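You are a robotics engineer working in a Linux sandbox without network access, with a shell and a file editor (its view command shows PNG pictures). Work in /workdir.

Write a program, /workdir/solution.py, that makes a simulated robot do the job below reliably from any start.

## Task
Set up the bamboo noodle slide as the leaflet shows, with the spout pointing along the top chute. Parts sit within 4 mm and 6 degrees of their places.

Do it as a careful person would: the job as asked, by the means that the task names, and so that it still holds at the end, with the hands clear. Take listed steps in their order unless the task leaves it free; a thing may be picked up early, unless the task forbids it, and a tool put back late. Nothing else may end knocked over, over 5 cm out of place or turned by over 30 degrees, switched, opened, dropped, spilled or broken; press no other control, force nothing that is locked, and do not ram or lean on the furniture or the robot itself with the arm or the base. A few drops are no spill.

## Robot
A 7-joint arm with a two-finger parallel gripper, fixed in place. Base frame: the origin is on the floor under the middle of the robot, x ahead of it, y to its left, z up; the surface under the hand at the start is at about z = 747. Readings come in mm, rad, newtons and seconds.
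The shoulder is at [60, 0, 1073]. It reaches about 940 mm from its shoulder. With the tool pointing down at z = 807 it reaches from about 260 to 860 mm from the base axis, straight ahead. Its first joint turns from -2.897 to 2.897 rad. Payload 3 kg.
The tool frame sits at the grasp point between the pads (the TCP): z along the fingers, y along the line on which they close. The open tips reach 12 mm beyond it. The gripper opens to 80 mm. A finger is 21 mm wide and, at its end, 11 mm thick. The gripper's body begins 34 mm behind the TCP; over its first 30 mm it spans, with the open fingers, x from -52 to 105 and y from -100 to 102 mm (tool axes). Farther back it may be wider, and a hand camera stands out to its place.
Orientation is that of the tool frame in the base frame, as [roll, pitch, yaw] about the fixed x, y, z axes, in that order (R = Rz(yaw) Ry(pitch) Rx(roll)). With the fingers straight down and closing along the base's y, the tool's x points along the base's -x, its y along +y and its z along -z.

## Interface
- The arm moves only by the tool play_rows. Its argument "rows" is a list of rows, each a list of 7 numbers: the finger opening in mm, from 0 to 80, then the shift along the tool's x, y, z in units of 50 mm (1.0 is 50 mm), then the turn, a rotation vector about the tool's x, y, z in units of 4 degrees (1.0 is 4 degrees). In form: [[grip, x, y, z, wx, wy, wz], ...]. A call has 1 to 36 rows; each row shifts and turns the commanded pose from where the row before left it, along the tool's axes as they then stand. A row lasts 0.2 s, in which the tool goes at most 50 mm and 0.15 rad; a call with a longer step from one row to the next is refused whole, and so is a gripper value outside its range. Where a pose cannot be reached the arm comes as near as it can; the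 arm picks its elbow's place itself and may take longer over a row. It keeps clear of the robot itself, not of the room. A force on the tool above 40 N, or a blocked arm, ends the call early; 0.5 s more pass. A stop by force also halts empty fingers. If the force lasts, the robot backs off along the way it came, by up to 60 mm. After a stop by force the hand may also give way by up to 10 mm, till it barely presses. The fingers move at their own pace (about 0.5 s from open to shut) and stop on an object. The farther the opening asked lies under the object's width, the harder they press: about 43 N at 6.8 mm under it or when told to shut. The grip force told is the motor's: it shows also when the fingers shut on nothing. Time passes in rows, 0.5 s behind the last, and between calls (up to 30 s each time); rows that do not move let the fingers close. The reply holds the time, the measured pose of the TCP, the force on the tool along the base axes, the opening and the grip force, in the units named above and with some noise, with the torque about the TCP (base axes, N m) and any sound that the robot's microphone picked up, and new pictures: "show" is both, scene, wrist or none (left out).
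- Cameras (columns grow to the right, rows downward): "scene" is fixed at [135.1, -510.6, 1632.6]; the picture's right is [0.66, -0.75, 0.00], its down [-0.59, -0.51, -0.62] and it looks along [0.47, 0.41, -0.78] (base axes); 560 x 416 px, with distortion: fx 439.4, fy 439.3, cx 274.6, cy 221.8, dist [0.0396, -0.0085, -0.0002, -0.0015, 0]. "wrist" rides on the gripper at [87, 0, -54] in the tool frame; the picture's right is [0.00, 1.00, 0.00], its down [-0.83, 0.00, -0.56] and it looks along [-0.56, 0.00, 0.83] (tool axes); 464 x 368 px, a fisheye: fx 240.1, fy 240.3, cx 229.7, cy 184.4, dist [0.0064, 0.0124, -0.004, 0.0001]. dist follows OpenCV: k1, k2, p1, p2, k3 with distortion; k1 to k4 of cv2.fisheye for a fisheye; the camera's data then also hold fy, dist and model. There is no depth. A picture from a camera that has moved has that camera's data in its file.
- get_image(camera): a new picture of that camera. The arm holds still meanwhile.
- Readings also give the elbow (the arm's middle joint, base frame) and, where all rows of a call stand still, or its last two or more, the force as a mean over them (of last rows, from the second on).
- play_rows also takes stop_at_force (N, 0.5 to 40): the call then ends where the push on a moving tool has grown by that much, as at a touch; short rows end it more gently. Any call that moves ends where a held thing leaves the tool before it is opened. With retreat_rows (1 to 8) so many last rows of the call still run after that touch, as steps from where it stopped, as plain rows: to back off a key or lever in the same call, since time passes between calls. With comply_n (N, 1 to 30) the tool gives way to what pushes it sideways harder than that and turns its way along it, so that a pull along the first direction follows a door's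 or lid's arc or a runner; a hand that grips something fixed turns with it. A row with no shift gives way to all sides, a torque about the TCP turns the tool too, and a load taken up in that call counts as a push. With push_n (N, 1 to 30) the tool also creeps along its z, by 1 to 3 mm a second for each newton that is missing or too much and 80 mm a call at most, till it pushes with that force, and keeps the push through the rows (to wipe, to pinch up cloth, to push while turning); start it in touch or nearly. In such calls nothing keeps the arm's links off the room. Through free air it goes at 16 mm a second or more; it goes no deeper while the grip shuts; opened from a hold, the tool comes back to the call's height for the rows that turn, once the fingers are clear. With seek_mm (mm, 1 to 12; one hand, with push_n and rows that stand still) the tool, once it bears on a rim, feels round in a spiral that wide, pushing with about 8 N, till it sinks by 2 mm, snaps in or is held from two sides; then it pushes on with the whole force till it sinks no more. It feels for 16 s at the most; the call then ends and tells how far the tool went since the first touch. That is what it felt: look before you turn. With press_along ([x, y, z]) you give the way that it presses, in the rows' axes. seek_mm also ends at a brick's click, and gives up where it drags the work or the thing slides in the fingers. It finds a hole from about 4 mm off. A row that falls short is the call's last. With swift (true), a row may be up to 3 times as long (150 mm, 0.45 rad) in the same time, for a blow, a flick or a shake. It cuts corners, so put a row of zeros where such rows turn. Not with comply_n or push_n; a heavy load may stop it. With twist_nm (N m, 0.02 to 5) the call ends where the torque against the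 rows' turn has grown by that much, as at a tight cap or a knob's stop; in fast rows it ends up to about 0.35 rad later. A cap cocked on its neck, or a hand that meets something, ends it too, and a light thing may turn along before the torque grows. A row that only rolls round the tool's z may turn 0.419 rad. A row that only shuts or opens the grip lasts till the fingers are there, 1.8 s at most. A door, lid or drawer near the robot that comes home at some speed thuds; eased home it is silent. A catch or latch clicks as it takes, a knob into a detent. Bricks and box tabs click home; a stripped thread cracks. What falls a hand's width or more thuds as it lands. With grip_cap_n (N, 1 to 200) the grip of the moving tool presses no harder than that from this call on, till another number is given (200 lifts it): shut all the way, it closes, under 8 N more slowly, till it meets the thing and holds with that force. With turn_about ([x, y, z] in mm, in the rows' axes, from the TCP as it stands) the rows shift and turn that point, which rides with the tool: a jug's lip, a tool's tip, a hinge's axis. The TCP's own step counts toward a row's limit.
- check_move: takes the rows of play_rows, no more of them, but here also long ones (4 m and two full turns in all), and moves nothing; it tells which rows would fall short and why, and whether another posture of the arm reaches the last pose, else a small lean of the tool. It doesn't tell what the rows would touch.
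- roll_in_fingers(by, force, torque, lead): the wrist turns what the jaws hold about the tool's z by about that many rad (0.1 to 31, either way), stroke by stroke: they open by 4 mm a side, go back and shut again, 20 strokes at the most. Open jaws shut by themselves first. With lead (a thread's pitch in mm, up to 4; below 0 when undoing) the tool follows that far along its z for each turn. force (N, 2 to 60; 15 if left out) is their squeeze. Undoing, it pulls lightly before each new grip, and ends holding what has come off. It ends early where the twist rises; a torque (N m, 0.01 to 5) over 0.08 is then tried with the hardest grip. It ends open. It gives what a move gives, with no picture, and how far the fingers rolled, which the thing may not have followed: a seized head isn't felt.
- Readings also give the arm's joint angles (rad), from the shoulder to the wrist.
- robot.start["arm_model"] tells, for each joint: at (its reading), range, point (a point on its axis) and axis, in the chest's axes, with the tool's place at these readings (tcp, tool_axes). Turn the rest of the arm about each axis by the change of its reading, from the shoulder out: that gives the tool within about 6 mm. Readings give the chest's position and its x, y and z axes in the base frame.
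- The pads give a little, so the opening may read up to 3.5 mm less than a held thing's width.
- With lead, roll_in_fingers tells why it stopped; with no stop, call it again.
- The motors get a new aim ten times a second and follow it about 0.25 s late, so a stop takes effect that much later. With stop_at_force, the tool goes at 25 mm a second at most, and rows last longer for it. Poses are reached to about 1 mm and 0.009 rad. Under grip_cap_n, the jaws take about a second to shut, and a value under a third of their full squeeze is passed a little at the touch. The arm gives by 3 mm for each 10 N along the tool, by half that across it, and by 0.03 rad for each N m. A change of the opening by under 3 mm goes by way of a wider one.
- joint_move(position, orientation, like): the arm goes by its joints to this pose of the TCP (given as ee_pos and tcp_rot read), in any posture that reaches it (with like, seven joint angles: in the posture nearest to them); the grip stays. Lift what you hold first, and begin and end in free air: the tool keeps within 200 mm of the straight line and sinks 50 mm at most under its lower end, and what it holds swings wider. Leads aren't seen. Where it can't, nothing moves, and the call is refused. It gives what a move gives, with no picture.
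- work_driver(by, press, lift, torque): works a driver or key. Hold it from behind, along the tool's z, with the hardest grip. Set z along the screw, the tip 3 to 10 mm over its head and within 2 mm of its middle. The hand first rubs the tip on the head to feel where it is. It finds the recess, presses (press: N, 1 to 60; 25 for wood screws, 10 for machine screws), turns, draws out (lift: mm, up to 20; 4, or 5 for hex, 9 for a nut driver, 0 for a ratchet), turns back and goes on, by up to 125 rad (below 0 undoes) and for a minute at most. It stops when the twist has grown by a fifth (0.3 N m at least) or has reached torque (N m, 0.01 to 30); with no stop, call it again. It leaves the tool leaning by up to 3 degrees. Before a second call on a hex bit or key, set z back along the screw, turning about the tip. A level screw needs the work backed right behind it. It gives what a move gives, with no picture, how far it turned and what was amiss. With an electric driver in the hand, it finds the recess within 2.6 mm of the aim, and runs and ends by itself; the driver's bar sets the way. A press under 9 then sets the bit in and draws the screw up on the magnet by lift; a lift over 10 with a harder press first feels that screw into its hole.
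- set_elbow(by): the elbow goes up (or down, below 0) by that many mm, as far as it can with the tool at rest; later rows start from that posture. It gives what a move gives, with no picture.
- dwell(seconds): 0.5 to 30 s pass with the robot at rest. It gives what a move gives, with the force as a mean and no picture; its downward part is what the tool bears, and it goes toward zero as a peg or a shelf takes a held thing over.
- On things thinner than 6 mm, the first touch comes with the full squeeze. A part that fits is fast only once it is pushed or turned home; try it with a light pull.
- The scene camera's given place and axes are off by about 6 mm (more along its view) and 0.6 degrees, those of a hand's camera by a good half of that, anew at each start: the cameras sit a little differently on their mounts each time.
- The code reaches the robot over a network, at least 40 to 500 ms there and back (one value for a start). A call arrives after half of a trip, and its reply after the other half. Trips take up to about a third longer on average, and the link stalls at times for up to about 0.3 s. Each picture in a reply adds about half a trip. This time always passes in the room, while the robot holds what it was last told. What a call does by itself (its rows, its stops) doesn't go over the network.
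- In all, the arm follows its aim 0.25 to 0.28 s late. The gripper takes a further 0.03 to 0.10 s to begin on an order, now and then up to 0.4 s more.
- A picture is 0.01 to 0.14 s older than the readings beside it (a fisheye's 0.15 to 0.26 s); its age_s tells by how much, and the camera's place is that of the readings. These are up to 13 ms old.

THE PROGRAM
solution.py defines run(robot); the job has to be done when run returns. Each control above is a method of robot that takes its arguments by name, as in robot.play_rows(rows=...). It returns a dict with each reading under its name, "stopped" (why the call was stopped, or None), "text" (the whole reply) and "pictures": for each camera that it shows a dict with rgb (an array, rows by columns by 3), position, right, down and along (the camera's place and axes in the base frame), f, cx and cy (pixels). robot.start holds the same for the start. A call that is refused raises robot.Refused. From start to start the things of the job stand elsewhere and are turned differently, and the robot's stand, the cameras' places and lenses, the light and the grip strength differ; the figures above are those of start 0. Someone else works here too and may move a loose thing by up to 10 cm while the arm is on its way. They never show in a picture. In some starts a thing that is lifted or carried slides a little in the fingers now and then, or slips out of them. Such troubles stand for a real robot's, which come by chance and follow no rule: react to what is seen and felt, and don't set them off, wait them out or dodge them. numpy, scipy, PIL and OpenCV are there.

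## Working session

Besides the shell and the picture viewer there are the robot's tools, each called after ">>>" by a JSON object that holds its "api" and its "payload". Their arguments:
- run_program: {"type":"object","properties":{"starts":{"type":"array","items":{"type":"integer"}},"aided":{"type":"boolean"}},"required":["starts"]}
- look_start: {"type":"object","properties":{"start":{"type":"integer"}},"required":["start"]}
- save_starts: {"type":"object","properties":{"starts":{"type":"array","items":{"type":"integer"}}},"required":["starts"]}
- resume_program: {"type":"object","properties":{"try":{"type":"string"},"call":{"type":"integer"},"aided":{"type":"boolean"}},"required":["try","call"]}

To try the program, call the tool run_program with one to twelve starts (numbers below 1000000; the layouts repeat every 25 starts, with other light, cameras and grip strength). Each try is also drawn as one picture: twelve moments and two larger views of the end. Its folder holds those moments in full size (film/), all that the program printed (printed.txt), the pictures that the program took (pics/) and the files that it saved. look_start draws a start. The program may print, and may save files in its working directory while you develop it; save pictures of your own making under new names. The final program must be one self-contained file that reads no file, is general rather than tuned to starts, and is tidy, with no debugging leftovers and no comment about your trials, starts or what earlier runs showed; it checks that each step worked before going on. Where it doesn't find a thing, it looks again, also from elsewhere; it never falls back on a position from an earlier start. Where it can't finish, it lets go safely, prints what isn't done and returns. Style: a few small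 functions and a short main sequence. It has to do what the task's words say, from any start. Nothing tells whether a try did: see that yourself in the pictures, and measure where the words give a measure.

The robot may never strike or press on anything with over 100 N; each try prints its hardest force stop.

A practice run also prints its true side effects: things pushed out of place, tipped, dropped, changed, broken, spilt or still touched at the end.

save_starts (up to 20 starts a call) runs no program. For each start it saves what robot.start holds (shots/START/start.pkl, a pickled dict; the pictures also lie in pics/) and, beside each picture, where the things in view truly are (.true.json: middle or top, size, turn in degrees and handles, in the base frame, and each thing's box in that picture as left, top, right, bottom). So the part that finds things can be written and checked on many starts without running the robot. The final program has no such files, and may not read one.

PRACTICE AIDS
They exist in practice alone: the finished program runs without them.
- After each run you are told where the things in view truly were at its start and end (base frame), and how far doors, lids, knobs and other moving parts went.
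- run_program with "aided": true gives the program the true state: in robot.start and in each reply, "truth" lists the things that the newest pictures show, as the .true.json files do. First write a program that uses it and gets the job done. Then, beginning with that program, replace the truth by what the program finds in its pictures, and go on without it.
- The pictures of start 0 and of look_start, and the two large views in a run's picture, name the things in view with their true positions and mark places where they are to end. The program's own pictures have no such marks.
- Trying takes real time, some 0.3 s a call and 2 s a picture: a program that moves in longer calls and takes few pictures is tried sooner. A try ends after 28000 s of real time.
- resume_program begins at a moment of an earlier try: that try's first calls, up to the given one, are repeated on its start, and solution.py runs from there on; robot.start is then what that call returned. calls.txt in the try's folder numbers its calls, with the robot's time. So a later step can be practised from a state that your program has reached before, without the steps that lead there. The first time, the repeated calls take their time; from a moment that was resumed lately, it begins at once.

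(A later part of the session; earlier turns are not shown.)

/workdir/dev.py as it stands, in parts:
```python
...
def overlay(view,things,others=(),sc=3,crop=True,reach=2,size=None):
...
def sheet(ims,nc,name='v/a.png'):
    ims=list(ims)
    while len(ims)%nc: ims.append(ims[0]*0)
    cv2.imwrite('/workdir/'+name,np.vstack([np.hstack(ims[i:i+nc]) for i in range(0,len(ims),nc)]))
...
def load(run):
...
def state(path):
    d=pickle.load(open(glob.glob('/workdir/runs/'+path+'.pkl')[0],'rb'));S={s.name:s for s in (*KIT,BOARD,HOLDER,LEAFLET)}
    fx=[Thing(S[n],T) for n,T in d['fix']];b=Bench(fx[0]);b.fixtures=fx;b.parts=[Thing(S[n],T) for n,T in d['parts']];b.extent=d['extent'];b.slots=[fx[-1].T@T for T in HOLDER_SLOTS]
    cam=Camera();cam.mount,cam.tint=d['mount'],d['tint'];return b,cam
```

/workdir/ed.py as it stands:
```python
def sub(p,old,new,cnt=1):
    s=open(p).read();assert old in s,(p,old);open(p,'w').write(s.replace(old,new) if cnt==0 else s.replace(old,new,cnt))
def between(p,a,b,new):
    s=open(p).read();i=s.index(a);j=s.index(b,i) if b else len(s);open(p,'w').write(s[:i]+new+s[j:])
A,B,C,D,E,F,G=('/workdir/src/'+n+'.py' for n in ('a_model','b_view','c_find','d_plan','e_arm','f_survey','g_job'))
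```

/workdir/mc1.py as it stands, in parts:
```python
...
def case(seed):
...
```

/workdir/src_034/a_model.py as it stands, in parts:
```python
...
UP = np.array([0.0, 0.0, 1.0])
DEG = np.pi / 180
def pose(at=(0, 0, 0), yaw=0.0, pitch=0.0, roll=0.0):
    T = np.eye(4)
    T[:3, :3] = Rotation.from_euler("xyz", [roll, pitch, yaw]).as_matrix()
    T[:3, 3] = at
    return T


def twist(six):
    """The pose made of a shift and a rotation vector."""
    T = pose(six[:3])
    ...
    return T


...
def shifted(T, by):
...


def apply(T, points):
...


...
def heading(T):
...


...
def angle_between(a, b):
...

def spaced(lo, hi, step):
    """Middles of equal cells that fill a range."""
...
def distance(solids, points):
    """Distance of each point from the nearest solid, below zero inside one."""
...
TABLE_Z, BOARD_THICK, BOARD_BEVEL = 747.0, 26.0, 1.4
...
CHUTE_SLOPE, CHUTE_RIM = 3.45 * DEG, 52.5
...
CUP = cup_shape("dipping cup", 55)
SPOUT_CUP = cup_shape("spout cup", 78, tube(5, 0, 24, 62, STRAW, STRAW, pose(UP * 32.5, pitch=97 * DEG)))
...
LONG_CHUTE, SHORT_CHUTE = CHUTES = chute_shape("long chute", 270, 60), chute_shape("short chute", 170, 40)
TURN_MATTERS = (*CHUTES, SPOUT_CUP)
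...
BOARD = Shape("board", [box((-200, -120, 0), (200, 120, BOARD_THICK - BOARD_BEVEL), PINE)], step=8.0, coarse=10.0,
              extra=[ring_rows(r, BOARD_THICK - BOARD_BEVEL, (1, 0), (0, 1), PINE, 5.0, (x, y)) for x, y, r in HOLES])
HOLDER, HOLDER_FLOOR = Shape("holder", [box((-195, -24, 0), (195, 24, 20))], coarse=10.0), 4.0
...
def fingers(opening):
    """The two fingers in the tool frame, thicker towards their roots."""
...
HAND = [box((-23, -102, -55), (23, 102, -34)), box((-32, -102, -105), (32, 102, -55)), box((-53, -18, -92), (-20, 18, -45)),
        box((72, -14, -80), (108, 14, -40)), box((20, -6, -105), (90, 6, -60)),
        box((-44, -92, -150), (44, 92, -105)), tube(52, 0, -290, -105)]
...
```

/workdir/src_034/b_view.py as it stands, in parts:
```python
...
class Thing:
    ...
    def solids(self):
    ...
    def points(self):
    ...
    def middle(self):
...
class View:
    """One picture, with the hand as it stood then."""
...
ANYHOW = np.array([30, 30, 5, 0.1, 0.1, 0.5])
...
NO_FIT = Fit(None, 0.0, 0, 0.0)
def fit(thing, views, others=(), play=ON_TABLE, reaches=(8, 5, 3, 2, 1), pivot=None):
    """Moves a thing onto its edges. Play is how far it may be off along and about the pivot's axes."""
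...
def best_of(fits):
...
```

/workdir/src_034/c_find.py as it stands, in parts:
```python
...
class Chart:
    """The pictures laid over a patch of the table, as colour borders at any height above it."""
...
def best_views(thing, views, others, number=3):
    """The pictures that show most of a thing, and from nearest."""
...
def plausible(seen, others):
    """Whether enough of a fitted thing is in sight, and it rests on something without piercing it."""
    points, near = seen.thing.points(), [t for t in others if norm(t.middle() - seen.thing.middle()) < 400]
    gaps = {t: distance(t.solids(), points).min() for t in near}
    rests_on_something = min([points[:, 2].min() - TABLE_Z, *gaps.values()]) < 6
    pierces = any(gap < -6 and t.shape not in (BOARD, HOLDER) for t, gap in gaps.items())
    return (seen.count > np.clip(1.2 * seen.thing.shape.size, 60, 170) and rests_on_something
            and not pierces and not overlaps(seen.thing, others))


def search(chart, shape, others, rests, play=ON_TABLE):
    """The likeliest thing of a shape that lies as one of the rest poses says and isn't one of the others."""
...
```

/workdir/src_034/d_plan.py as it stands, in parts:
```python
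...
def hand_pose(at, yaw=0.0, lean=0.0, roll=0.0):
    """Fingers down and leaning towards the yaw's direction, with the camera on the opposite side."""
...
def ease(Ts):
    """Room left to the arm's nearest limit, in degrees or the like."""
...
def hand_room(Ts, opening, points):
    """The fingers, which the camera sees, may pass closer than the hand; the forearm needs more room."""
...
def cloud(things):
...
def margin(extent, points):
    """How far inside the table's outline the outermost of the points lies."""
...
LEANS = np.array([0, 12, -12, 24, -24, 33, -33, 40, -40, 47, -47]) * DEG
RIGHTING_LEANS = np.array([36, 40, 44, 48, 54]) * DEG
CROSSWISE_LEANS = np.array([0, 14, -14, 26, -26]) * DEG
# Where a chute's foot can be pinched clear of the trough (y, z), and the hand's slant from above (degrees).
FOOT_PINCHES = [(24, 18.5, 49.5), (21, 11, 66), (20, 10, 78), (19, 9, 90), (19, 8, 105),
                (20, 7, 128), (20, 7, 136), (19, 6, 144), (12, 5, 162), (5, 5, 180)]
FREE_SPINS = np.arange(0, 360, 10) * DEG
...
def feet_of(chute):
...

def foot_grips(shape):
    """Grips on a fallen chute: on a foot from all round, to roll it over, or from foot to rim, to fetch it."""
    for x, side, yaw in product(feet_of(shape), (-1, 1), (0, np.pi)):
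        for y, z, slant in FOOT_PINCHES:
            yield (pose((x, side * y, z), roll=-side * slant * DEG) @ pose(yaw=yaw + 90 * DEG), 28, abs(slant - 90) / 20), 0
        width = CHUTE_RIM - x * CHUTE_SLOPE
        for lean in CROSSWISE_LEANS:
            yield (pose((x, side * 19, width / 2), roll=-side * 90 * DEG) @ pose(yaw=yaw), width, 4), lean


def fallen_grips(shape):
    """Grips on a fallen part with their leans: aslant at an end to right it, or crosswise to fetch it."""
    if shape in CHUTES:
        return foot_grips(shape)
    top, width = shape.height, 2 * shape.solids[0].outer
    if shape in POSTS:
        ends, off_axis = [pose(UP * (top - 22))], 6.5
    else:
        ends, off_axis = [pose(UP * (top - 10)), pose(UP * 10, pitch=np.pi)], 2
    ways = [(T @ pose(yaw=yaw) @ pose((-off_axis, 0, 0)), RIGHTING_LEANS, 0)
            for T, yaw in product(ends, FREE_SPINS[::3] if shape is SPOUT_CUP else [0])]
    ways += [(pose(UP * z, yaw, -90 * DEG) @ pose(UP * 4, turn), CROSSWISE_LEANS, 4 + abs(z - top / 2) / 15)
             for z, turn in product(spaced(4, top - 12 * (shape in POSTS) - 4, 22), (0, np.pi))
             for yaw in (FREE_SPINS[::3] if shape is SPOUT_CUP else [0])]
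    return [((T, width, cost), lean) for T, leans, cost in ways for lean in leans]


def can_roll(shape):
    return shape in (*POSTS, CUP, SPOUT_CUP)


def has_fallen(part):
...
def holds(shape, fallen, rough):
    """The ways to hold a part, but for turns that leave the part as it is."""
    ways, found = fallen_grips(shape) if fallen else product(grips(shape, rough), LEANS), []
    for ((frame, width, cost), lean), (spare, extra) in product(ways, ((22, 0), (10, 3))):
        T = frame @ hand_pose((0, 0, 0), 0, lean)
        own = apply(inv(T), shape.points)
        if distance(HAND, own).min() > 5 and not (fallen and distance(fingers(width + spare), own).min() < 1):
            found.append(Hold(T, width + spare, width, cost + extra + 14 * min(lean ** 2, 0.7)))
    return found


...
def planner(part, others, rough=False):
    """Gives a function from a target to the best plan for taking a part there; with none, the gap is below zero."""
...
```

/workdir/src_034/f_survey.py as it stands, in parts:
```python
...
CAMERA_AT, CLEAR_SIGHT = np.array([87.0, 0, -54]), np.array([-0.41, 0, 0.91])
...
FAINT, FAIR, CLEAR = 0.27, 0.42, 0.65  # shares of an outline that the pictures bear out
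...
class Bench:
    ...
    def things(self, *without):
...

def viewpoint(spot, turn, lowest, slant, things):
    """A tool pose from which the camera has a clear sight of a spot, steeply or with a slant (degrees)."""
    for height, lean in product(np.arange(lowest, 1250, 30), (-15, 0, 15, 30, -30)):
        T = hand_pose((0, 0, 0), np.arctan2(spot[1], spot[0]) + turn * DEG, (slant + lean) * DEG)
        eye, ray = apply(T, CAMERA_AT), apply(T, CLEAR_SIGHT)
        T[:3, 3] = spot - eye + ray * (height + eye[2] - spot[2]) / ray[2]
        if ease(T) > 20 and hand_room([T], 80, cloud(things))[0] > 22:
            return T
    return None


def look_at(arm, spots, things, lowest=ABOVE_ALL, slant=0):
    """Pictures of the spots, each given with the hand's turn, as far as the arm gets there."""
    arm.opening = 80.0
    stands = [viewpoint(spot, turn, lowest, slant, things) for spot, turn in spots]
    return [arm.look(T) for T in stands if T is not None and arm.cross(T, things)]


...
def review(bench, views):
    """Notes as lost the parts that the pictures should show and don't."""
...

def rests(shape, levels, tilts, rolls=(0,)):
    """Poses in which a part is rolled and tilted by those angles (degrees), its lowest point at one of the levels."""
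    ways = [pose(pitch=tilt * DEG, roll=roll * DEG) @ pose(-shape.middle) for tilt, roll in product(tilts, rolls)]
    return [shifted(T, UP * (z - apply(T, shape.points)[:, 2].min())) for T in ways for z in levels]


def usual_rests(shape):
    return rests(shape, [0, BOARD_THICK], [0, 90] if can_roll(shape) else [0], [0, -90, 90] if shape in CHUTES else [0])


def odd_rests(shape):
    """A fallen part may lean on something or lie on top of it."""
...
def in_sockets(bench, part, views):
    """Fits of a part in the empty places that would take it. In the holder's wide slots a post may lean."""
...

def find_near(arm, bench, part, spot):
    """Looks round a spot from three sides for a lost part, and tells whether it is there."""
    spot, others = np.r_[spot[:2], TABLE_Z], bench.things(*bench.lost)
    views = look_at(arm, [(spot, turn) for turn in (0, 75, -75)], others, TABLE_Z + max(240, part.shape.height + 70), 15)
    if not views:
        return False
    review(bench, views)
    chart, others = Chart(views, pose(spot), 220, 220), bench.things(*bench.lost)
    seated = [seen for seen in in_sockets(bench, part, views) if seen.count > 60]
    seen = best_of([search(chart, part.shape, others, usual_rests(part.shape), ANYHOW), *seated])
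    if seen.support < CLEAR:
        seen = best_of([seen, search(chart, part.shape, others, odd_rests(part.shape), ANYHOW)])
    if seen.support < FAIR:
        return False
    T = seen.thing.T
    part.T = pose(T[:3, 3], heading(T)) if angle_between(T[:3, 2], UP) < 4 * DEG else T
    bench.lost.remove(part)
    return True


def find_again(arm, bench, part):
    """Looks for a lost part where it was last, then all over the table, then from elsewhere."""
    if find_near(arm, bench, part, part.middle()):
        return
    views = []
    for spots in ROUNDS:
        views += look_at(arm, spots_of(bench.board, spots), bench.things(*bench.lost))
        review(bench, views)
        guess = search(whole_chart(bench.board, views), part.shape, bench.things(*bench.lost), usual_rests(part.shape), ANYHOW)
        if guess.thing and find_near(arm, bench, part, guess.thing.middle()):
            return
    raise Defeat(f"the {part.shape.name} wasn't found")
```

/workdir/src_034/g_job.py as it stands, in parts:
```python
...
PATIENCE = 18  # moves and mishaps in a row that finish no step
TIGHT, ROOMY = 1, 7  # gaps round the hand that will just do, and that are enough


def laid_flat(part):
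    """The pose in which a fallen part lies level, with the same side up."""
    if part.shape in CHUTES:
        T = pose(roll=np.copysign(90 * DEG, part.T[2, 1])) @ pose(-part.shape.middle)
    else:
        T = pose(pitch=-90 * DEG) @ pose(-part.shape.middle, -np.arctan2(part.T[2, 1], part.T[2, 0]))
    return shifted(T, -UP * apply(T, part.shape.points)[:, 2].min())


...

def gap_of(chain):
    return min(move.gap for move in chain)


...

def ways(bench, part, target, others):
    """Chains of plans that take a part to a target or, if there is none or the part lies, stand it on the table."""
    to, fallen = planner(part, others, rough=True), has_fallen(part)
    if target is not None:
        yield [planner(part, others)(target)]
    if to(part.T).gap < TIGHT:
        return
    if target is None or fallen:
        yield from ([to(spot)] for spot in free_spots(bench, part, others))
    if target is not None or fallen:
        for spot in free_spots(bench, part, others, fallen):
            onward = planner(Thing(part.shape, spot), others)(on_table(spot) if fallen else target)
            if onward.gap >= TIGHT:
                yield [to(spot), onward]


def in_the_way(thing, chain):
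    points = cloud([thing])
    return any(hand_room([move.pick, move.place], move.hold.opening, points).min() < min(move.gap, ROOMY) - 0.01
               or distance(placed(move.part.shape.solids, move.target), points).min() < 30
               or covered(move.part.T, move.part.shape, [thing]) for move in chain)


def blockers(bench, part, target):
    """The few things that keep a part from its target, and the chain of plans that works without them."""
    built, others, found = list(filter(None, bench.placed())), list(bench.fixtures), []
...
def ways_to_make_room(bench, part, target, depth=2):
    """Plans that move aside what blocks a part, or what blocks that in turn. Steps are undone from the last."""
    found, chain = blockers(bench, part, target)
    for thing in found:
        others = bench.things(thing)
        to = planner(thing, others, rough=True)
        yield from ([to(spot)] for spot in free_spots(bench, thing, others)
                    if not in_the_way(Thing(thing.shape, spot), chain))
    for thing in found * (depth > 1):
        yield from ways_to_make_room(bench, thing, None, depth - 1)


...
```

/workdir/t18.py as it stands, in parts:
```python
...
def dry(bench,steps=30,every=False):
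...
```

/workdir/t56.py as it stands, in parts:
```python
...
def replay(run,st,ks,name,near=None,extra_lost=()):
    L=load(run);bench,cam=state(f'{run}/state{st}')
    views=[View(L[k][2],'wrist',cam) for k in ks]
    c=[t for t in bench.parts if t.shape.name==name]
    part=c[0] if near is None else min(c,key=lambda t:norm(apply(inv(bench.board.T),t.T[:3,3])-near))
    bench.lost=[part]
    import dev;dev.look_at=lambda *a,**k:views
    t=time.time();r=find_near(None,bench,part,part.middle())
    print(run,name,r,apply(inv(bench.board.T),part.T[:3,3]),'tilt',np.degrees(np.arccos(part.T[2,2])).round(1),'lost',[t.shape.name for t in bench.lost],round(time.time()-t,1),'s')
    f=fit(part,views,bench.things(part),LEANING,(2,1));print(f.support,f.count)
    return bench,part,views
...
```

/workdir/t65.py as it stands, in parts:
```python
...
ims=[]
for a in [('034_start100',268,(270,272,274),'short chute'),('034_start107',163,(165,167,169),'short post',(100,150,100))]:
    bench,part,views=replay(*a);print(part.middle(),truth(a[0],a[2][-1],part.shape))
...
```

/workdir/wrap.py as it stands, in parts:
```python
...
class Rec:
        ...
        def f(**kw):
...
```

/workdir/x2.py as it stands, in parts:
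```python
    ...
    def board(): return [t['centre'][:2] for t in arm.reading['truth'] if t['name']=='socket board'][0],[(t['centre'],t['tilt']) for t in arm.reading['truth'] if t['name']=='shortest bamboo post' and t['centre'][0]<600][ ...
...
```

View /workdir/v/a.png

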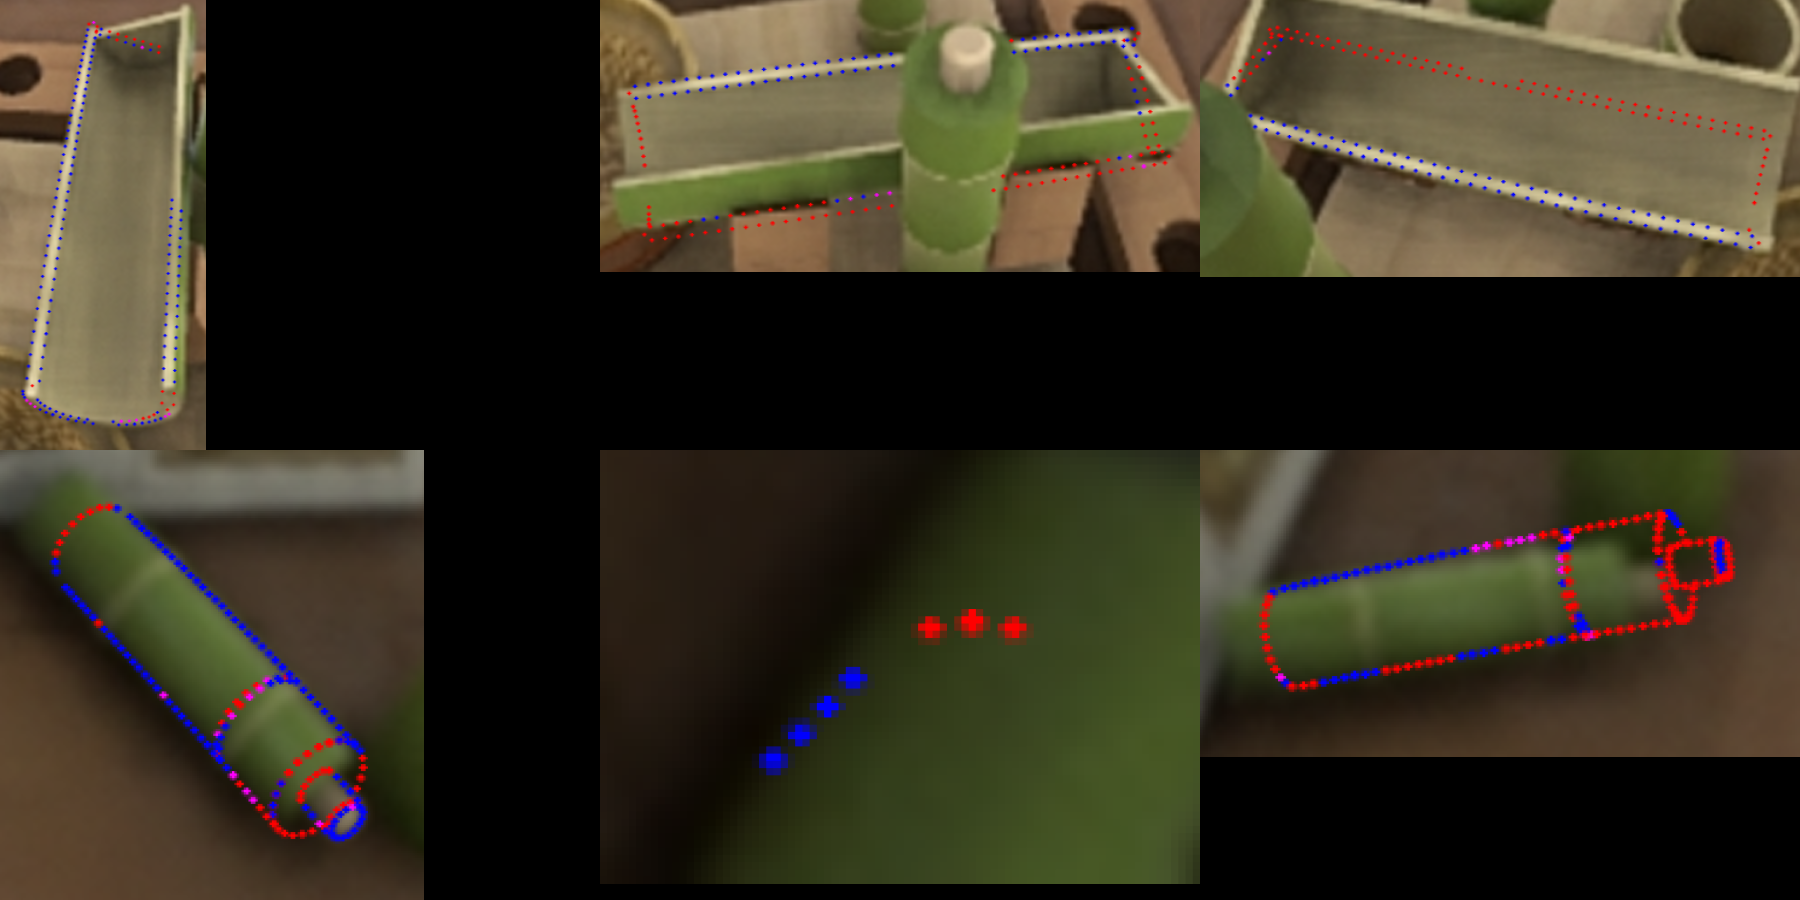

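```bash
cd /workdir; python - <<'E'
from ed import *
# staged righting
between(G,"def laid_flat(part):","def gap_of(chain):",'''def ways_to_rest(part):
    """Level poses on the table, a quarter turn apart: from upright to the one with the side up that is up now."""
    if not has_fallen(part):
        return [np.eye(4)]
    if part.shape in CHUTES:
        side = np.copysign(90 * DEG, part.T[2, 1])
        turns = [pose(roll=side), pose(roll=np.pi) @ pose(pitch=-CHUTE_SLOPE)][:1 + (part.T[2, 2] < -0.5)]
    else:
        turns = [pose(pitch=-90 * DEG) @ pose(yaw=-np.arctan2(part.T[2, 1], part.T[2, 0]))]
    return [np.eye(4)] + [resting(part.shape, turn) for turn in turns]


def free_spots(bench, shape, others, rest=np.eye(4)):
    """Poses in which a part can wait, on the open table or else in the holder; the roomiest first."""
    lying = rest[2, 2] < 0.7
    turns = range(0, 360, 30) if lying else range(0, 360, 45) if shape in TURN_MATTERS else [0]
    few, nearest, spots = apply(rest, shape.points[::len(shape.points) // 16]), KDTree(cloud(others)[:, :2]), []
    for x, y, turn in product(range(-560, 561, 40), range(-120, 401, 40), turns):
        at = apply(bench.board.T, (x, y, 0))
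        T = pose(at, np.arctan2(at[1], at[0]) + turn * DEG)
        own = apply(T, few)[:, :2]
        gap = min(nearest.query(own, distance_upper_bound=130)[0].min(), margin(bench.extent, own) + 5, 130)
        if gap > 30 and norm(at[:2]) < (FAR_LYING if lying else np.inf):
            spots.append((gap - 0.25 * abs(norm(at[:2]) - 600), turn, T @ rest))
    chosen = {turn: [] for turn in turns}
    for _, turn, T in sorted(spots, key=lambda spot: -spot[0]):
        if all(norm(T[:3, 3] - at) > 70 for at in chosen[turn]) and len(chosen[turn]) < 16:
            chosen[turn].append(T[:3, 3])
            yield T
    if shape in POSTS and not lying:
        yield from (T for T in bench.slots if all(norm(t.T[:3, 3] - T[:3, 3]) > 20 or t.shape is HOLDER for t in others))


''')
between(G,"def ways(bench, part, target, others):","def in_the_way(",'''def ways(bench, part, target, others):
    """Chains of plans that take a part to a target or, if there is none or the part lies, towards standing on the table."""
    to, shape, rests = planner(part, others, rough=True), part.shape, ways_to_rest(part)
    if target is not None:
        yield [planner(part, others)(target)]
    if to(part.T).gap < TIGHT:
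        return
    if target is None or has_fallen(part):
        yield from ([to(spot)] for spot in free_spots(bench, shape, others))
    else:
        yield from by_way_of(to, others, ((spot, target) for spot in free_spots(bench, shape, others)), shape)
    for better, rest in zip(rests, rests[1:]):
        stages = ((spot, spot @ inv(rest) @ better) for spot in free_spots(bench, shape, others, rest))
        yield from by_way_of(to, others, stages, shape)


def by_way_of(to, others, stages, shape):
    """Chains of two plans, to a spot and onward from there."""
    for spot, goal in stages:
        onward = planner(Thing(shape, spot), others)(goal)
        if onward.gap >= TIGHT:
            yield [to(spot), onward]


''')
sub(G,"for spot in free_spots(bench, thing, others)","for spot in free_spots(bench, thing.shape, others)")
sub(G,"TIGHT, ROOMY = 1, 7  # gaps round the hand that will just do, and that are enough\n","TIGHT, ROOMY = 1, 7  # gaps round the hand that will just do, and that are enough\nFAR_LYING = 800.0  # how far out a fallen part may be laid down\n")
between(F,"def rests(shape, levels, tilts, rolls=(0,)):","def usual_rests(",'''def resting(shape, turn, level=0.0):
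    """The pose of a turned part whose middle is over the origin and whose lowest point is at a level."""
    T = turn @ pose(-shape.middle)
    return shifted(T, UP * (level - apply(T, shape.points)[:, 2].min()))


def rests(shape, levels, tilts, rolls=(0,)):
    """Poses in which a part is rolled and tilted by those angles (degrees) and rests at one of the levels."""
    return [resting(shape, pose(pitch=tilt * DEG, roll=roll * DEG), level) for tilt, roll, level in product(tilts, rolls, levels)]


''')
sub(G,"to, shape, rests = planner(part, others, rough=True), part.shape, ways_to_rest(part)","to, shape, poses = planner(part, others, rough=True), part.shape, ways_to_rest(part)")
sub(G,"zip(rests, rests[1:])","zip(poses, poses[1:])")
E
cat > t66.py <<'E'
from t18 import *
for a in sys.argv[1:]:
    b,cam=state(a);t=time.time();print(a,' | '.join(dry(b,every=True)[:9]),round(time.time()-t),'s',flush=True)
E
export OMP_NUM_THREADS=1; python t66.py 034_start102/state358 034_start106/state148 > o1.txt 2>&1 & python t66.py 034_start108/state376 034_start105/state260 > o2.txt 2>&1; wait; cat o1.txt o2.txt
```

```text
034_start102/state358 lay short chute:13/-7/r-3 | lay short chute:30/-36/r-4 | lay short chute:17/36/r4 | short chute:30/-40 | long chute:10/24 | spout cup:26/-0 20 s
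034_start106/state148 lay short:9/-13 | short:13/-36 | short:15/-24 | tall:30/0 | tall:17/0 | tallest:30/-0 | long chute:25/0 | short chute:30/-0 | long chute:30/0 10 s
034_start108/state376 park spout cup:30/-12 | lay short chute:30/-36/r-4 | lay short chute:17/36/r4 | short chute:8/40 | long chute:30/-0 | spout cup:30/-0 22 s
034_start105/state260 park long chute:30/-12 | park tallest:30/24 | lay short chute:20/-13/r19 | park short chute:7/40 | tallest:30/24 | long chute:30/-12 | short chute:30/-0 | long chute:15/-0 | spout cup:30/-0 19 s
```

```bash
cd /workdir; python - <<'E'
from ed import *
sub(C,'''    rests_on_something = min([points[:, 2].min() - TABLE_Z, *gaps.values()]) < 6
    pierces = any(gap < -6 and t.shape not in (BOARD, HOLDER) for t, gap in gaps.items())
''','''    over = points[:, 2].min() - TABLE_Z
    rests_on_something = min([over, *gaps.values()]) < 6
    pierces = over < -6 or any(gap < -6 and t.shape not in (BOARD, HOLDER) for t, gap in gaps.items())
''')
open(C,'a').write('''

def jostle(thing, views, others):
    """The best of many fits from poses round about, since one may be stuck on the wrong edges."""
    views, best = best_views(thing, views, others, 4), NO_FIT
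    pushes = np.random.default_rng(0).normal(size=(60, 6)) * [8, 8, 8, 0.2, 0.2, 0.2]
    for push in [np.zeros(6), *pushes]:
        about = pose(thing.middle())
        seen = fit(Thing(thing.shape, about @ twist(push) @ inv(about) @ thing.T), views, others, ANYHOW)
        if seen.merit > best.merit and plausible(seen, others):
            best, thing = seen, seen.thing
    return best
''')
between(F,"def viewpoint(","def look_at(",'''def viewpoint(spot, turn, lowest, slant, things):
    """A tool pose from which the camera has a clear sight of a spot; turn and slant (degrees) as far as the arm allows."""
    for share, height, lean in product((1, 0.6, 0.3), np.arange(lowest, 1250, 30), (-15, 0, 15, 30, -30)):
        T = hand_pose((0, 0, 0), np.arctan2(spot[1], spot[0]) + share * turn * DEG, (slant + lean) * DEG)
        eye, ray = apply(T, CAMERA_AT), apply(T, CLEAR_SIGHT)
        T[:3, 3] = spot - eye + ray * (height + eye[2] - spot[2]) / ray[2]
        if ease(T) > 20 and hand_room([T], 80, cloud(things))[0] > 22:
            return T
    return None


''')
between(F,"def find_near(","def find_again(",'''def look_round(arm, bench, part, spot, turns):
    spots = [(np.r_[spot[:2], TABLE_Z], turn) for turn in turns]
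    return look_at(arm, spots, bench.things(*bench.lost), TABLE_Z + max(240, part.shape.height + 70), 15)


def find_near(arm, bench, part, spot):
    """Looks round a spot from three sides for a lost part, and tells whether it is there."""
    views = look_round(arm, bench, part, spot, (0, 75, -75))
    if not views:
        return False
    review(bench, views)
    chart, others = Chart(views, pose((*spot[:2], TABLE_Z)), 220, 220), bench.things(*bench.lost)
    seated = [seen for seen in in_sockets(bench, part, views) if seen.count > 60]
    seen = best_of([search(chart, part.shape, others, usual_rests(part.shape), ANYHOW), *seated])
    if seen.support < CLEAR:
        seen = best_of([seen, search(chart, part.shape, others, odd_rests(part.shape), ANYHOW)])
    if FAINT < seen.support < CLEAR:
        views += look_round(arm, bench, part, seen.thing.middle(), (-40, 40))
        seen = jostle(seen.thing, views, others)
    if seen.support < FAIR:
        return False
    T = seen.thing.T
    part.T = pose(T[:3, 3], heading(T)) if angle_between(T[:3, 2], UP) < 4 * DEG else T
    bench.lost.remove(part)
    return True


''')
sub('t56.py',"dev.look_at=lambda *a,**k:views","calls=iter([list(views),[]]);dev.look_at=lambda *a,**k:next(calls)")
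sub('t65.py',"ims=[]","_j=dev.jostle\ndef j2(*a):\n    t=time.time();f=_j(*a);print('   jostle',round(f.support,2),f.count,round(f.merit),f.thing and f.thing.middle(),round(time.time()-t),'s');return f\ndev.jostle=j2\nims=[]")
sub('t65.py',"(100,150,100))]","(100,150,100)),('034_start106',164,(166,),'short post',(-311,340,13))]")
E
python t65.py
```

```text
   search 0.14 706 28 [540.01 229.43 796.16]
   search 0.46 543 144 [657.77 100.14 800.68]
   jostle 0.42 543 128 [657.35 100.03 800.76] 7 s
034_start100 short chute False [-64.14  69.04 242.46] tilt 0.0 lost ['short chute'] 115.6 s
0.19398094817151448 44
[ 659.95   65.59 1018.27] [([656.0, 82.0, 816.0], 20, -177.0)]
   search 0.18 354 11 [714.89 247.01 803.26]
   search 0.42 363 67 [742.08 292.59 776.16]
   jostle 0.7 281 130 [764.58 292.4  759.96] 4 s
034_start107 short post True [360.88 228.34  15.34] tilt 92.3 lost [] 29.2 s
0.6909646839958734 281
[764.58 292.4  759.96] [([765.0, 294.0, 760.0], 90, -22.0), ([458.0, 340.0, 813.0], 0, -8.0)]
   search 0.07 167 1 [294.7  702.34 798.21]
   search 0.63 176 72 [359.17 799.38 745.97]
   jostle 0.62 177 67 [355.94 793.   754.59] 2 s
034_start106 short post True [-310.04  338.97    7.79] tilt 90.2 lost [] 13.8 s
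0.5752506788189315 177
[355.94 793.   754.59] [([496.0, 496.0, 809.0], 0, -45.0), ([354.0, 790.0, 760.0], 90, -54.0)]
```

```bash
cd /workdir; cat > t67.py <<'E'
from dev import *
L=load('034_start100');b,cam=state('034_start100/state268');views=[View(L[k][2],'wrist',cam) for k in (270,272,274)]
p=[t for t in b.parts if t.shape is SHORT_CHUTE][0];others=b.things(p)
fs=[]
for d,dz in product(range(0,360,30),(-6,0,6)):
    T=pose((656,82,816+dz))@twist(np.r_[0,0,0,20*DEG*np.cos(d*DEG),20*DEG*np.sin(d*DEG),0])@pose(yaw=-177*DEG)@pose(-SHORT_CHUTE.middle)
    fs.append(fit(Thing(p.shape,T),views,others,ANYHOW))
f=best_of(fs);print(f.support,f.count,f.merit,f.thing.middle(),np.degrees(Rotation.from_matrix(f.thing.T[:3,:3]).as_euler('xyz')),plausible(f,others))
pts=f.thing.points();print(pts[:,2].min()-747,{t.shape.name:(distance(t.solids(),pts).min().round(1),(distance(t.solids(),pts)<0).mean().round(3)) for t in others if distance(t.solids(),pts).min()<15})
sheet([overlay(v,[f.thing],others,size=(600,450)) for v in views],3)
E
python t67.py
```

```text
0.9580687194881147 549 504.5918119103481 [656.07  83.67 815.42] [  18.12   -9.01 -177.23] False
25.243120378154345 {'board': (np.float64(0.6), np.float64(0.0)), 'tall post': (np.float64(-7.5), np.float64(0.025)), 'tub': (np.float64(13.9), np.float64(0.0)), 'sieve': (np.float64(-0.1), np.float64(0.001)), 'dipping cup': (np.float64(3.5), np.float64(0.0))}
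```

```bash
cd /workdir; python - <<'E'
from ed import *
sub(C,"any(gap < -6 and t.shape not in","any(gap < -13 * seen.support and t.shape not in")
E
sed -n '/^def plausible/,/^def search/p' src/c_find.py; python t65.py; python t57.py 2>&1 | tail -5; cat t61.py | head -20
```

```text
def plausible(seen, others):
    """Whether enough of a fitted thing is in sight, and it rests on something without piercing it."""
    points, near = seen.thing.points(), [t for t in others if norm(t.middle() - seen.thing.middle()) < 400]
    gaps = {t: distance(t.solids(), points).min() for t in near}
    over = points[:, 2].min() - TABLE_Z
    rests_on_something = min([over, *gaps.values()]) < 6
    pierces = over < -6 or any(gap < -13 * seen.support and t.shape not in (BOARD, HOLDER) for t, gap in gaps.items())
    return (seen.count > np.clip(1.2 * seen.thing.shape.size, 60, 170) and rests_on_something
            and not pierces and not overlaps(seen.thing, others))


def search(chart, shape, others, rests, play=ON_TABLE):
   search 0.94 550 493 [656.15  83.67 815.36]
034_start100 short chute True [-73.06  61.33  41.32] tilt 20.2 lost [] 4.6 s
0.9339495670651031 551
[656.15  83.67 815.36] [([656.0, 82.0, 816.0], 20, -177.0)]
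   search 0.18 354 11 [714.89 247.01 803.26]
   search 0.42 363 67 [742.08 292.59 776.16]
   jostle 0.7 281 130 [764.58 292.4  759.96] 3 s
034_start107 short post True [360.88 228.34  15.34] tilt 92.3 lost [] 26.2 s
0.6909646839958734 281
[764.58 292.4  759.96] [([765.0, 294.0, 760.0], 90, -22.0), ([458.0, 340.0, 813.0], 0, -8.0)]
   search 0.07 167 1 [294.7  702.34 798.21]
   search 0.63 176 72 [359.17 799.38 745.97]
   jostle 0.62 177 67 [355.94 793.   754.59] 2 s
034_start106 short post True [-310.04  338.97    7.79] tilt 90.2 lost [] 12.1 s
0.5752506788189315 177
[355.94 793.   754.59] [([496.0, 496.0, 809.0], 0, -45.0), ([354.0, 790.0, 760.0], 90, -54.0)]
next tallest post 30 [ 0. 24.  0.] [-15.  24.  -0.] [-170.   75.    8.] 1.0 0
next long chute 23 [ -0. -12.  -0.] [-91. -12.   0.] [ 40. -70.  66.] 1.0 0
next short chute 30 [180.  -0.   0.] [15. -0.  0.] [145.  25. 112.] 1.0 1
next long chute 19 [-94. -12.   0.] [ 95. -12.  -0.] [ -0.  75. 158.] 1.0 0
next spout cup 30 [43.  0.  0.] [-5. -0.  0.] [-170.   75.  208.] 1.0 1
from t56 import *
ims=[]
for a in [('030_start206',227,(229,231),'long chute',(-288,88,239)),('030_start203',323,(325,327),'short chute'),('030_start205',221,(223,225),'long chute',(-347,60,241)),('030_start206',263,(265,267),'short chute')][int(sys.argv[1]):int(sys.argv[2])]:
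    bench,part,views=replay(*a)
    print(np.degrees(Rotation.from_matrix(part.T[:3,:3]).as_euler('xyz')),part.middle())
    ims+=[overlay(v,[part],bench.things(),size=(460,400)) for v in views]
    if not bench.lost:
      try:
        t=time.time();m=next_move(bench);print('next',m.part.shape.name,m.gap,np.degrees(polar(m.pick)[3:]),np.degrees(polar(m.place)[3:]),apply(inv(bench.board.T),m.target[:3,3]),m.target[2,2],time.time()-t)
      except Defeat as e: print(e)
sheet(ims,4,f'v/c{sys.argv[1]}.png')
```

```bash
cd /workdir; cat mc1.py; ls seq | head -30 | tr '\n' ' '
```

```text
# drop Monte Carlo: python mc1.py first last step
from t18 import *
def table_of(bench):
    y=min((-90,-45),key=lambda a:abs(a*DEG-heading(bench.board.T)))*DEG;return pose(bench.board.T[:3,3],y)@pose((0,200,0))
def case(seed):
    rng=np.random.default_rng(seed);s=seed%25;seq=pickle.load(open(f'seq/{s}.pkl','rb'));bench=bench_of(s);tab=table_of(bench)
    if 'TABLE' in globals(): bench.table=Thing(TABLE,tab)
    ok=[k for k,(Ts,i,r) in enumerate(seq) if bench.parts[i].shape in (*POSTS,CUP,SPOUT_CUP)];k=rng.choice(ok);Ts,i,r=seq[k]
    for t,T in zip(bench.parts,Ts): t.T=T
    part=bench.parts[i];others=bench.things(part);p=r[rng.integers(len(r))];sol=[x for t in others for x in t.solids()]
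    for n in range(400):
        at=p[:2]+rng.normal(0,45+n/4,2);T=pose((*at,747),rng.uniform(0,7))@rests(part.shape,[90],[0])[0]
        if part.shape is SPOUT_CUP: T=pose((*at,747+24),rng.uniform(0,7))@pose(pitch=90*DEG)@pose(-part.shape.middle,rng.choice([-1,1])*115*DEG)
        m=apply(inv(bench.board.T),apply(T,part.shape.middle))
        if abs(m[0])<195 and abs(m[1])<115: T=shifted(T,UP*26)
        m=apply(inv(tab),apply(T,part.shape.middle));l=apply(inv(bench.fixtures[1].T),apply(T,part.shape.middle))
        if distance(sol,apply(T,part.shape.points)).min()>0.5 and abs(m[0])<590 and abs(m[1])<340 and not(abs(l[0])<210 and l[1]>0): break
    part.T=T;return bench,part,k
def rel(bench,p): return apply(inv(bench.board.T),p)[:2].round().astype(int).tolist()
def recover(bench,part,most=8):
    out=[]
    try:
        for n in range(most):
            move=next_move(bench);final=any(np.allclose(move.target,bench.board.T@sp) for _,sp in STEPS)
            r=route(shifted(move.pick,UP*30),shifted(move.place,UP*40),HAND+fingers(move.hold.width)+placed_(move.part.shape.solids,inv(move.hold.T)),cloud(bench.things(move.part)))
            move.part.T=move.target;move.part.moves+=1
            out.append(('put ' if final else 'lay ' if lies(move.part) else 'stand ' if move.part is part else 'park ')+('' if move.part is part else move.part.shape.name.replace(' post',''))+('' if final else str(rel(bench,move.part.middle())))+f":{move.gap:.0f}"+(' NOROUTE' if r is None else ''))
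            if not lies(part): return 'ok',out
    except Defeat as e: return 'FAIL',out
    return 'LOOP',out
if __name__=='__main__':
  for seed in (range(*map(int,sys.argv[1:4])) if sys.argv[1]!='-' else map(int,sys.argv[2:])):
    bench,part,k=case(seed);t0=time.time();d=f"{seed} {part.shape.name} {rel(bench,part.middle())} z{part.middle()[2]-747:.0f}"
    res,out=recover(bench,part);print(res,d,f'{time.time()-t0:.0f}s',' | '.join(out),flush=True)
0.pkl 1.pkl 10.pkl 11.pkl 12.pkl 13.pkl 14.pkl 15.pkl 16.pkl 17.pkl 18.pkl 19.pkl 2.pkl 20.pkl 21.pkl 22.pkl 23.pkl 24.pkl 3.pkl 4.pkl 5.pkl 6.pkl 7.pkl 8.pkl 9.pkl 
```

```bash
cd /workdir; python - <<'E'
from ed import *
sub('mc1.py',"in (*POSTS,CUP,SPOUT_CUP)]","in (*POSTS,CUP,SPOUT_CUP,*CHUTES)]")
sub('mc1.py',"@rests(part.shape,[90],[0])[0]","@rests(part.shape,[0],[90])[0]\n        if part.shape in CHUTES: T=pose((*at,747),rng.uniform(0,7))@resting(part.shape,[pose(roll=90*DEG),pose(roll=-90*DEG),pose(roll=np.pi)@pose(pitch=-CHUTE_SLOPE)][seed%3])")
sub('mc1.py',"most=8","most=12")
E
export OMP_NUM_THREADS=1; timeout 560 python mc1.py 0 400 2 > o1.txt 2>&1 & timeout 560 python mc1.py 1 400 2 > o2.txt 2>&1; wait; cat o1.txt o2.txt | cut -d' ' -f1 | sort | uniq -c; grep -hv "^ok" o1.txt o2.txt | cut -c1-220; grep -h NOROUTE o1.txt o2.txt | cut -c1-200
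```

```text
      5 FAIL
      6 LOOP
     82 ok
LOOP 8 long chute [-483, -15] z22 46s lay [440, 0]:16 | lay [440, 0]:21 | lay [440, 0]:21 | lay [440, 0]:21 | lay [440, 0]:21 | lay [440, 0]:21 | lay [440, 0]:21 | lay [440, 0]:21 | lay [440, 0]:21 | lay [440, 0]:21 | la
LOOP 20 long chute [-412, 162] z22 66s lay [-400, -80]:30 | lay [440, 0]:30 | lay [440, 0]:23 | lay [440, 0]:23 | lay [440, 0]:23 | lay [440, 0]:23 | lay [440, 0]:23 | lay [440, 0]:23 | lay [440, 0]:23 | lay [440, 0]:23 
LOOP 26 short chute [-292, 191] z24 110s lay [-440, 40]:2 | lay [-400, -40]:30 | lay [-400, -40]:30 | lay [-400, -40]:30 | lay [-400, -40]:30 | lay [-400, -40]:30 | lay [-400, -40]:30 | lay [-400, -40]:30 | lay [-400, -4
LOOP 50 long chute [317, -67] z22 55s park spout cup[-480, -40]:30 | lay [480, -40]:30 | lay [480, -40]:30 | lay [480, -40]:30 | lay [480, -40]:30 | lay [480, -40]:30 | lay [480, -40]:30 | lay [480, -40]:30 | lay [480, -
FAIL 52 spout cup [-7, 303] z24 1s 
FAIL 17 long chute [-28, 387] z22 0s 
FAIL 53 short chute [-531, 54] z24 0s 
FAIL 59 short chute [-368, 177] z24 0s 
FAIL 67 long chute [-420, 206] z25 2s 
LOOP 83 long chute [-493, -37] z22 40s lay [440, 0]:30 | lay [440, 0]:21 | lay [440, 0]:21 | lay [440, 0]:21 | lay [440, 0]:21 | lay [440, 0]:21 | lay [440, 0]:21 | lay [440, 0]:21 | lay [440, 0]:21 | lay [440, 0]:21 | l
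LOOP 89 short chute [-346, -87] z24 74s lay [-480, -80]:30 | lay [-480, -80]:30 | lay [-480, -80]:30 | lay [-480, -80]:30 | lay [-480, -80]:30 | lay [-480, -80]:30 | lay [-480, -80]:30 | lay [-480, -80]:30 | lay [-480, -
ok 16 tall post [-37, 91] z39 1s put :14 NOROUTE
ok 25 tall post [-175, 241] z13 10s lay [480, 0]:6 | put :13 NOROUTE
ok 33 long chute [-255, 24] z25 4s lay [-440, 40]:18 | stand [-480, 40]:7 NOROUTE
```

```bash
cd /workdir; python - <<'E'
from ed import *
between(G,"def ways(bench, part, target, others):","def in_the_way(",'''def by_stages(to, shape, stages, others):
    """A chain of plans through the poses, if the later ones can be done."""
    onward = []
    for spot, goal in zip(stages, stages[1:]):
        onward.append(planner(Thing(shape, spot), others)(goal))
        if onward[-1].gap < TIGHT:
            return onward
    return [to(stages[0]), *onward]


def ways(bench, part, target, others):
    """Chains of plans that take a part to a target or, if there is none or the part lies, stand it on the table."""
    to, shape, turns = planner(part, others, rough=True), part.shape, ways_to_rest(part)
    if target is not None:
        yield [planner(part, others)(target)]
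    if to(part.T).gap < TIGHT:
        return
    last = [] if target is None or has_fallen(part) else [target]
    for i, rest in enumerate(turns):
        for spot in free_spots(bench, shape, others, rest):
            yield by_stages(to, shape, [spot @ inv(rest) @ turn for turn in turns[i::-1]] + last, others)


''')
between(D,"def foot_grips(shape):","def can_roll(",'''def foot_grips(shape):
    """Grips on a fallen chute: on a foot from all round, to roll it over, or across a foot, to fetch it."""
    for x, yaw in product(feet_of(shape), (0, np.pi)):
        for (y, z, slant), side in product(FOOT_PINCHES, (-1, 1)):
            yield (pose((x, side * y, z), roll=-side * slant * DEG) @ pose(yaw=yaw + 90 * DEG), 28, abs(slant - 90) / 20), 0
        to_rim = CHUTE_RIM - x * CHUTE_SLOPE
        across = [(pose((x, side * 19, to_rim / 2), roll=-side * 90 * DEG), to_rim) for side in (-1, 1)]
        for (frame, width), lean in product(across + [(pose((x, 0, 8), roll=np.pi), 50)], LEANS):
            yield (frame @ pose(yaw=yaw), width, 4), lean


def fallen_grips(shape):
    """Grips on a fallen part with their leans: aslant at an end to right it; crosswise or end to end to fetch it."""
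    if shape in CHUTES:
        return foot_grips(shape)
    top, width = shape.height, 2 * shape.solids[0].outer
    yaws = FREE_SPINS[::3] if shape is SPOUT_CUP else [0]
    if shape in POSTS:
        ends, off_axis = [pose(UP * (top - 22))], 6.5
    else:
        ends, off_axis = [pose(UP * (top - 10)), pose(UP * 10, pitch=np.pi)], 2
    ways = [(T @ pose(yaw=yaw) @ pose((-off_axis, 0, 0)), width, RIGHTING_LEANS, 0) for T, yaw in product(ends, yaws)]
    ways += [(pose(UP * z, yaw, -90 * DEG) @ pose(UP * 4, turn), width, CROSSWISE_LEANS, 4 + abs(z - top / 2) / 15)
             for z, turn, yaw in product(spaced(4, top - 12 * (shape in POSTS) - 4, 22), (0, np.pi), yaws)]
    ways += [(pose(UP * top / 2, roll=side * 90 * DEG) @ pose(UP * 6.5), top, [0], 12) for side in (-1, 1)]
    return [((T, span, cost), lean) for T, span, leans, cost in ways for lean in leans]


''')
sub(D,"""        if distance(HAND, own).min() > 5 and not (fallen and distance(fingers(width + spare), own).min() < 1):
            found""","""        touched = distance(HAND, own).min() <= 5 or fallen and distance(fingers(width + spare), own).min() < 1
        if width + spare <= 80 and not touched:
            found""")
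sub(D,"CROSSWISE_LEANS = np.array([0, 14, -14, 26, -26]) * DEG","CROSSWISE_LEANS = np.array([0, 14, -14, 26, -26, 38, -38]) * DEG")
E
ls runs/030_start207/state* | sort -V | tail -2
export OMP_NUM_THREADS=1; python mc1.py - 8 20 26 52 17 16 25 > o1.txt 2>&1 & (python t66.py 030_start207/state135; python mc1.py - 50 83 89 53 59 67 33) > o2.txt 2>&1; wait; cat o1.txt o2.txt | cut -c1-250
```

```text
runs/030_start207/state133.pkl
runs/030_start207/state137.pkl
FAIL 8 long chute [-483, -15] z22 35s park short chute[360, 0]:28
ok 20 long chute [-412, 162] z22 183s park short chute[-400, -40]:30 | park long chute[-360, -120]:15 | park spout cup[-320, 80]:30 | lay [440, 80]:12 | park long chute[320, 80]:14 | park short chute[0, 320]:25 | lay [-360, -40]:18 | stand [440, 0]:7
ok 26 short chute [-292, 191] z24 47s park long chute[360, 80]:15 | lay [-400, 40]:24 | lay [-400, 40]:10 | put :11
FAIL 52 spout cup [-7, 303] z24 1s 
FAIL 17 long chute [-28, 387] z22 0s 
ok 16 tall post [-37, 91] z39 1s put :14 NOROUTE
ok 25 tall post [-175, 241] z13 10s lay [480, 0]:6 | put :13 NOROUTE
Traceback (most recent call last):
  File "/workdir/t66.py", line 3, in <module>
    b,cam=state(a);t=time.time();print(a,' | '.join(dry(b,every=True)[:9]),round(time.time()-t),'s',flush=True)
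          ~~~~~^^^
  File "/workdir/dev.py", line 52, in state
    d=pickle.load(open(glob.glob('/workdir/runs/'+path+'.pkl')[0],'rb'));S={s.name:s for s in (*KIT,BOARD,HOLDER,LEAFLET)}
                       ~~~~~~~~~~~~~~~~~~~~~~~~~~~~~~~~~~~~~~~^^^
IndexError: list index out of range
ok 50 long chute [317, -67] z22 37s park spout cup[440, 80]:30 | park short chute[-400, 280]:17 | lay [-480, 0]:18 | stand [-480, 40]:7
FAIL 83 long chute [-493, -37] z22 32s park short chute[360, 0]:28
ok 89 short chute [-346, -87] z24 46s park spout cup[-480, 0]:30 | lay [480, 0]:17 | lay [480, 40]:12 | put :30
FAIL 53 short chute [-531, 54] z24 65s park spout cup[400, 160]:30
ok 59 short chute [-368, 177] z24 40s park long chute[400, -80]:15 | lay [-400, 0]:30 | lay [-440, 0]:17 | put :30
FAIL 67 long chute [-420, 206] z25 4s 
ok 33 long chute [-255, 24] z25 5s lay [-440, 40]:18 | stand [-480, 40]:7 NOROUTE
```

```bash
cd /workdir; cat > t68.py <<'E'
from mc1 import *
bench,part,k=case(8);shape=part.shape;others=bench.fixtures;turns=ways_to_rest(part)
for r,turn in product((450,550,650,750),range(0,360,30)):
    at=np.array([r,-400*0,747.]);spot=pose(at,turn*DEG);out=[]
    for side in (90,-90):
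        S=resting(shape,pose(roll=side*DEG));a=planner(Thing(shape,spot@turns[2]),[])(spot@S) if 0 else None
    break
far=[Thing(BOARD,pose((-2000,0,747)))]
for r in (450,550,650,750):
  for turn in range(0,360,30):
    spot=pose((r,0,747),turn*DEG);out=[]
    for side in (90,-90):
        S=resting(shape,pose(roll=side*DEG))
        out.append((round(planner(Thing(shape,spot@turns[2]),far)(spot@S).gap,1),round(planner(Thing(shape,spot@S),far)(spot).gap,1)))
    print(r,turn,[(float(a),float(b)) for a,b in out],end=' ;' if turn%90<60 else '\n')
E
python t68.py
```

```text
450 0 [(18.2, 7.4), (10.0, -99.0)] ;450 30 [(-99.0, -99.0), (-99.0, -99.0)] ;450 60 [(-99.0, -99.0), (-99.0, -99.0)]
450 90 [(-99.0, -99.0), (-99.0, -99.0)] ;450 120 [(-99.0, -99.0), (-99.0, -99.0)] ;450 150 [(-99.0, -99.0), (-99.0, -99.0)]
450 180 [(10.0, -99.0), (18.2, 7.4)] ;450 210 [(-99.0, -99.0), (-99.0, -99.0)] ;450 240 [(-99.0, -99.0), (-99.0, -99.0)]
450 270 [(-99.0, -99.0), (-99.0, -99.0)] ;450 300 [(-99.0, -99.0), (-99.0, -99.0)] ;450 330 [(-99.0, -99.0), (-99.0, -99.0)]
550 0 [(18.2, 7.4), (10.0, -99.0)] ;550 30 [(-99.0, -99.0), (-99.0, -99.0)] ;550 60 [(-99.0, -99.0), (-99.0, -99.0)]
550 90 [(-99.0, -99.0), (-99.0, -99.0)] ;550 120 [(-99.0, -99.0), (-99.0, -99.0)] ;550 150 [(-99.0, -99.0), (-99.0, -99.0)]
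550 180 [(10.0, -99.0), (18.2, 7.4)] ;550 210 [(-99.0, -99.0), (-99.0, -99.0)] ;550 240 [(-99.0, -99.0), (-99.0, -99.0)]
550 270 [(-99.0, -99.0), (-99.0, -99.0)] ;550 300 [(-99.0, -99.0), (-99.0, -99.0)] ;550 330 [(11.0, -99.0), (-99.0, -99.0)]
650 0 [(18.2, 7.4), (10.0, -99.0)] ;650 30 [(-99.0, -99.0), (-99.0, -99.0)] ;650 60 [(-99.0, -99.0), (-99.0, -99.0)]
650 90 [(-99.0, -99.0), (-99.0, -99.0)] ;650 120 [(-99.0, -99.0), (-99.0, -99.0)] ;650 150 [(10.0, -99.0), (18.2, 7.4)]
650 180 [(10.0, -99.0), (18.2, 7.4)] ;650 210 [(-99.0, -99.0), (-99.0, -99.0)] ;650 240 [(-99.0, -99.0), (-99.0, -99.0)]
650 270 [(-99.0, -99.0), (-99.0, -99.0)] ;650 300 [(-99.0, -99.0), (-99.0, -99.0)] ;650 330 [(11.0, -99.0), (10.0, -99.0)]
750 0 [(18.2, 7.4), (10.0, -99.0)] ;750 30 [(-99.0, -99.0), (-99.0, -99.0)] ;750 60 [(-99.0, -99.0), (-99.0, -99.0)]
750 90 [(-99.0, -99.0), (-99.0, -99.0)] ;750 120 [(-99.0, -99.0), (-99.0, -99.0)] ;750 150 [(-99.0, -99.0), (-99.0, -99.0)]
750 180 [(10.0, -99.0), (18.2, 7.4)] ;750 210 [(-99.0, -99.0), (-99.0, -99.0)] ;750 240 [(-99.0, -99.0), (-99.0, -99.0)]
750 270 [(-99.0, -99.0), (-99.0, -99.0)] ;750 300 [(-99.0, -99.0), (-99.0, -99.0)] ;750 330 [(18.2, -99.0), (-99.0, -99.0)]
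```

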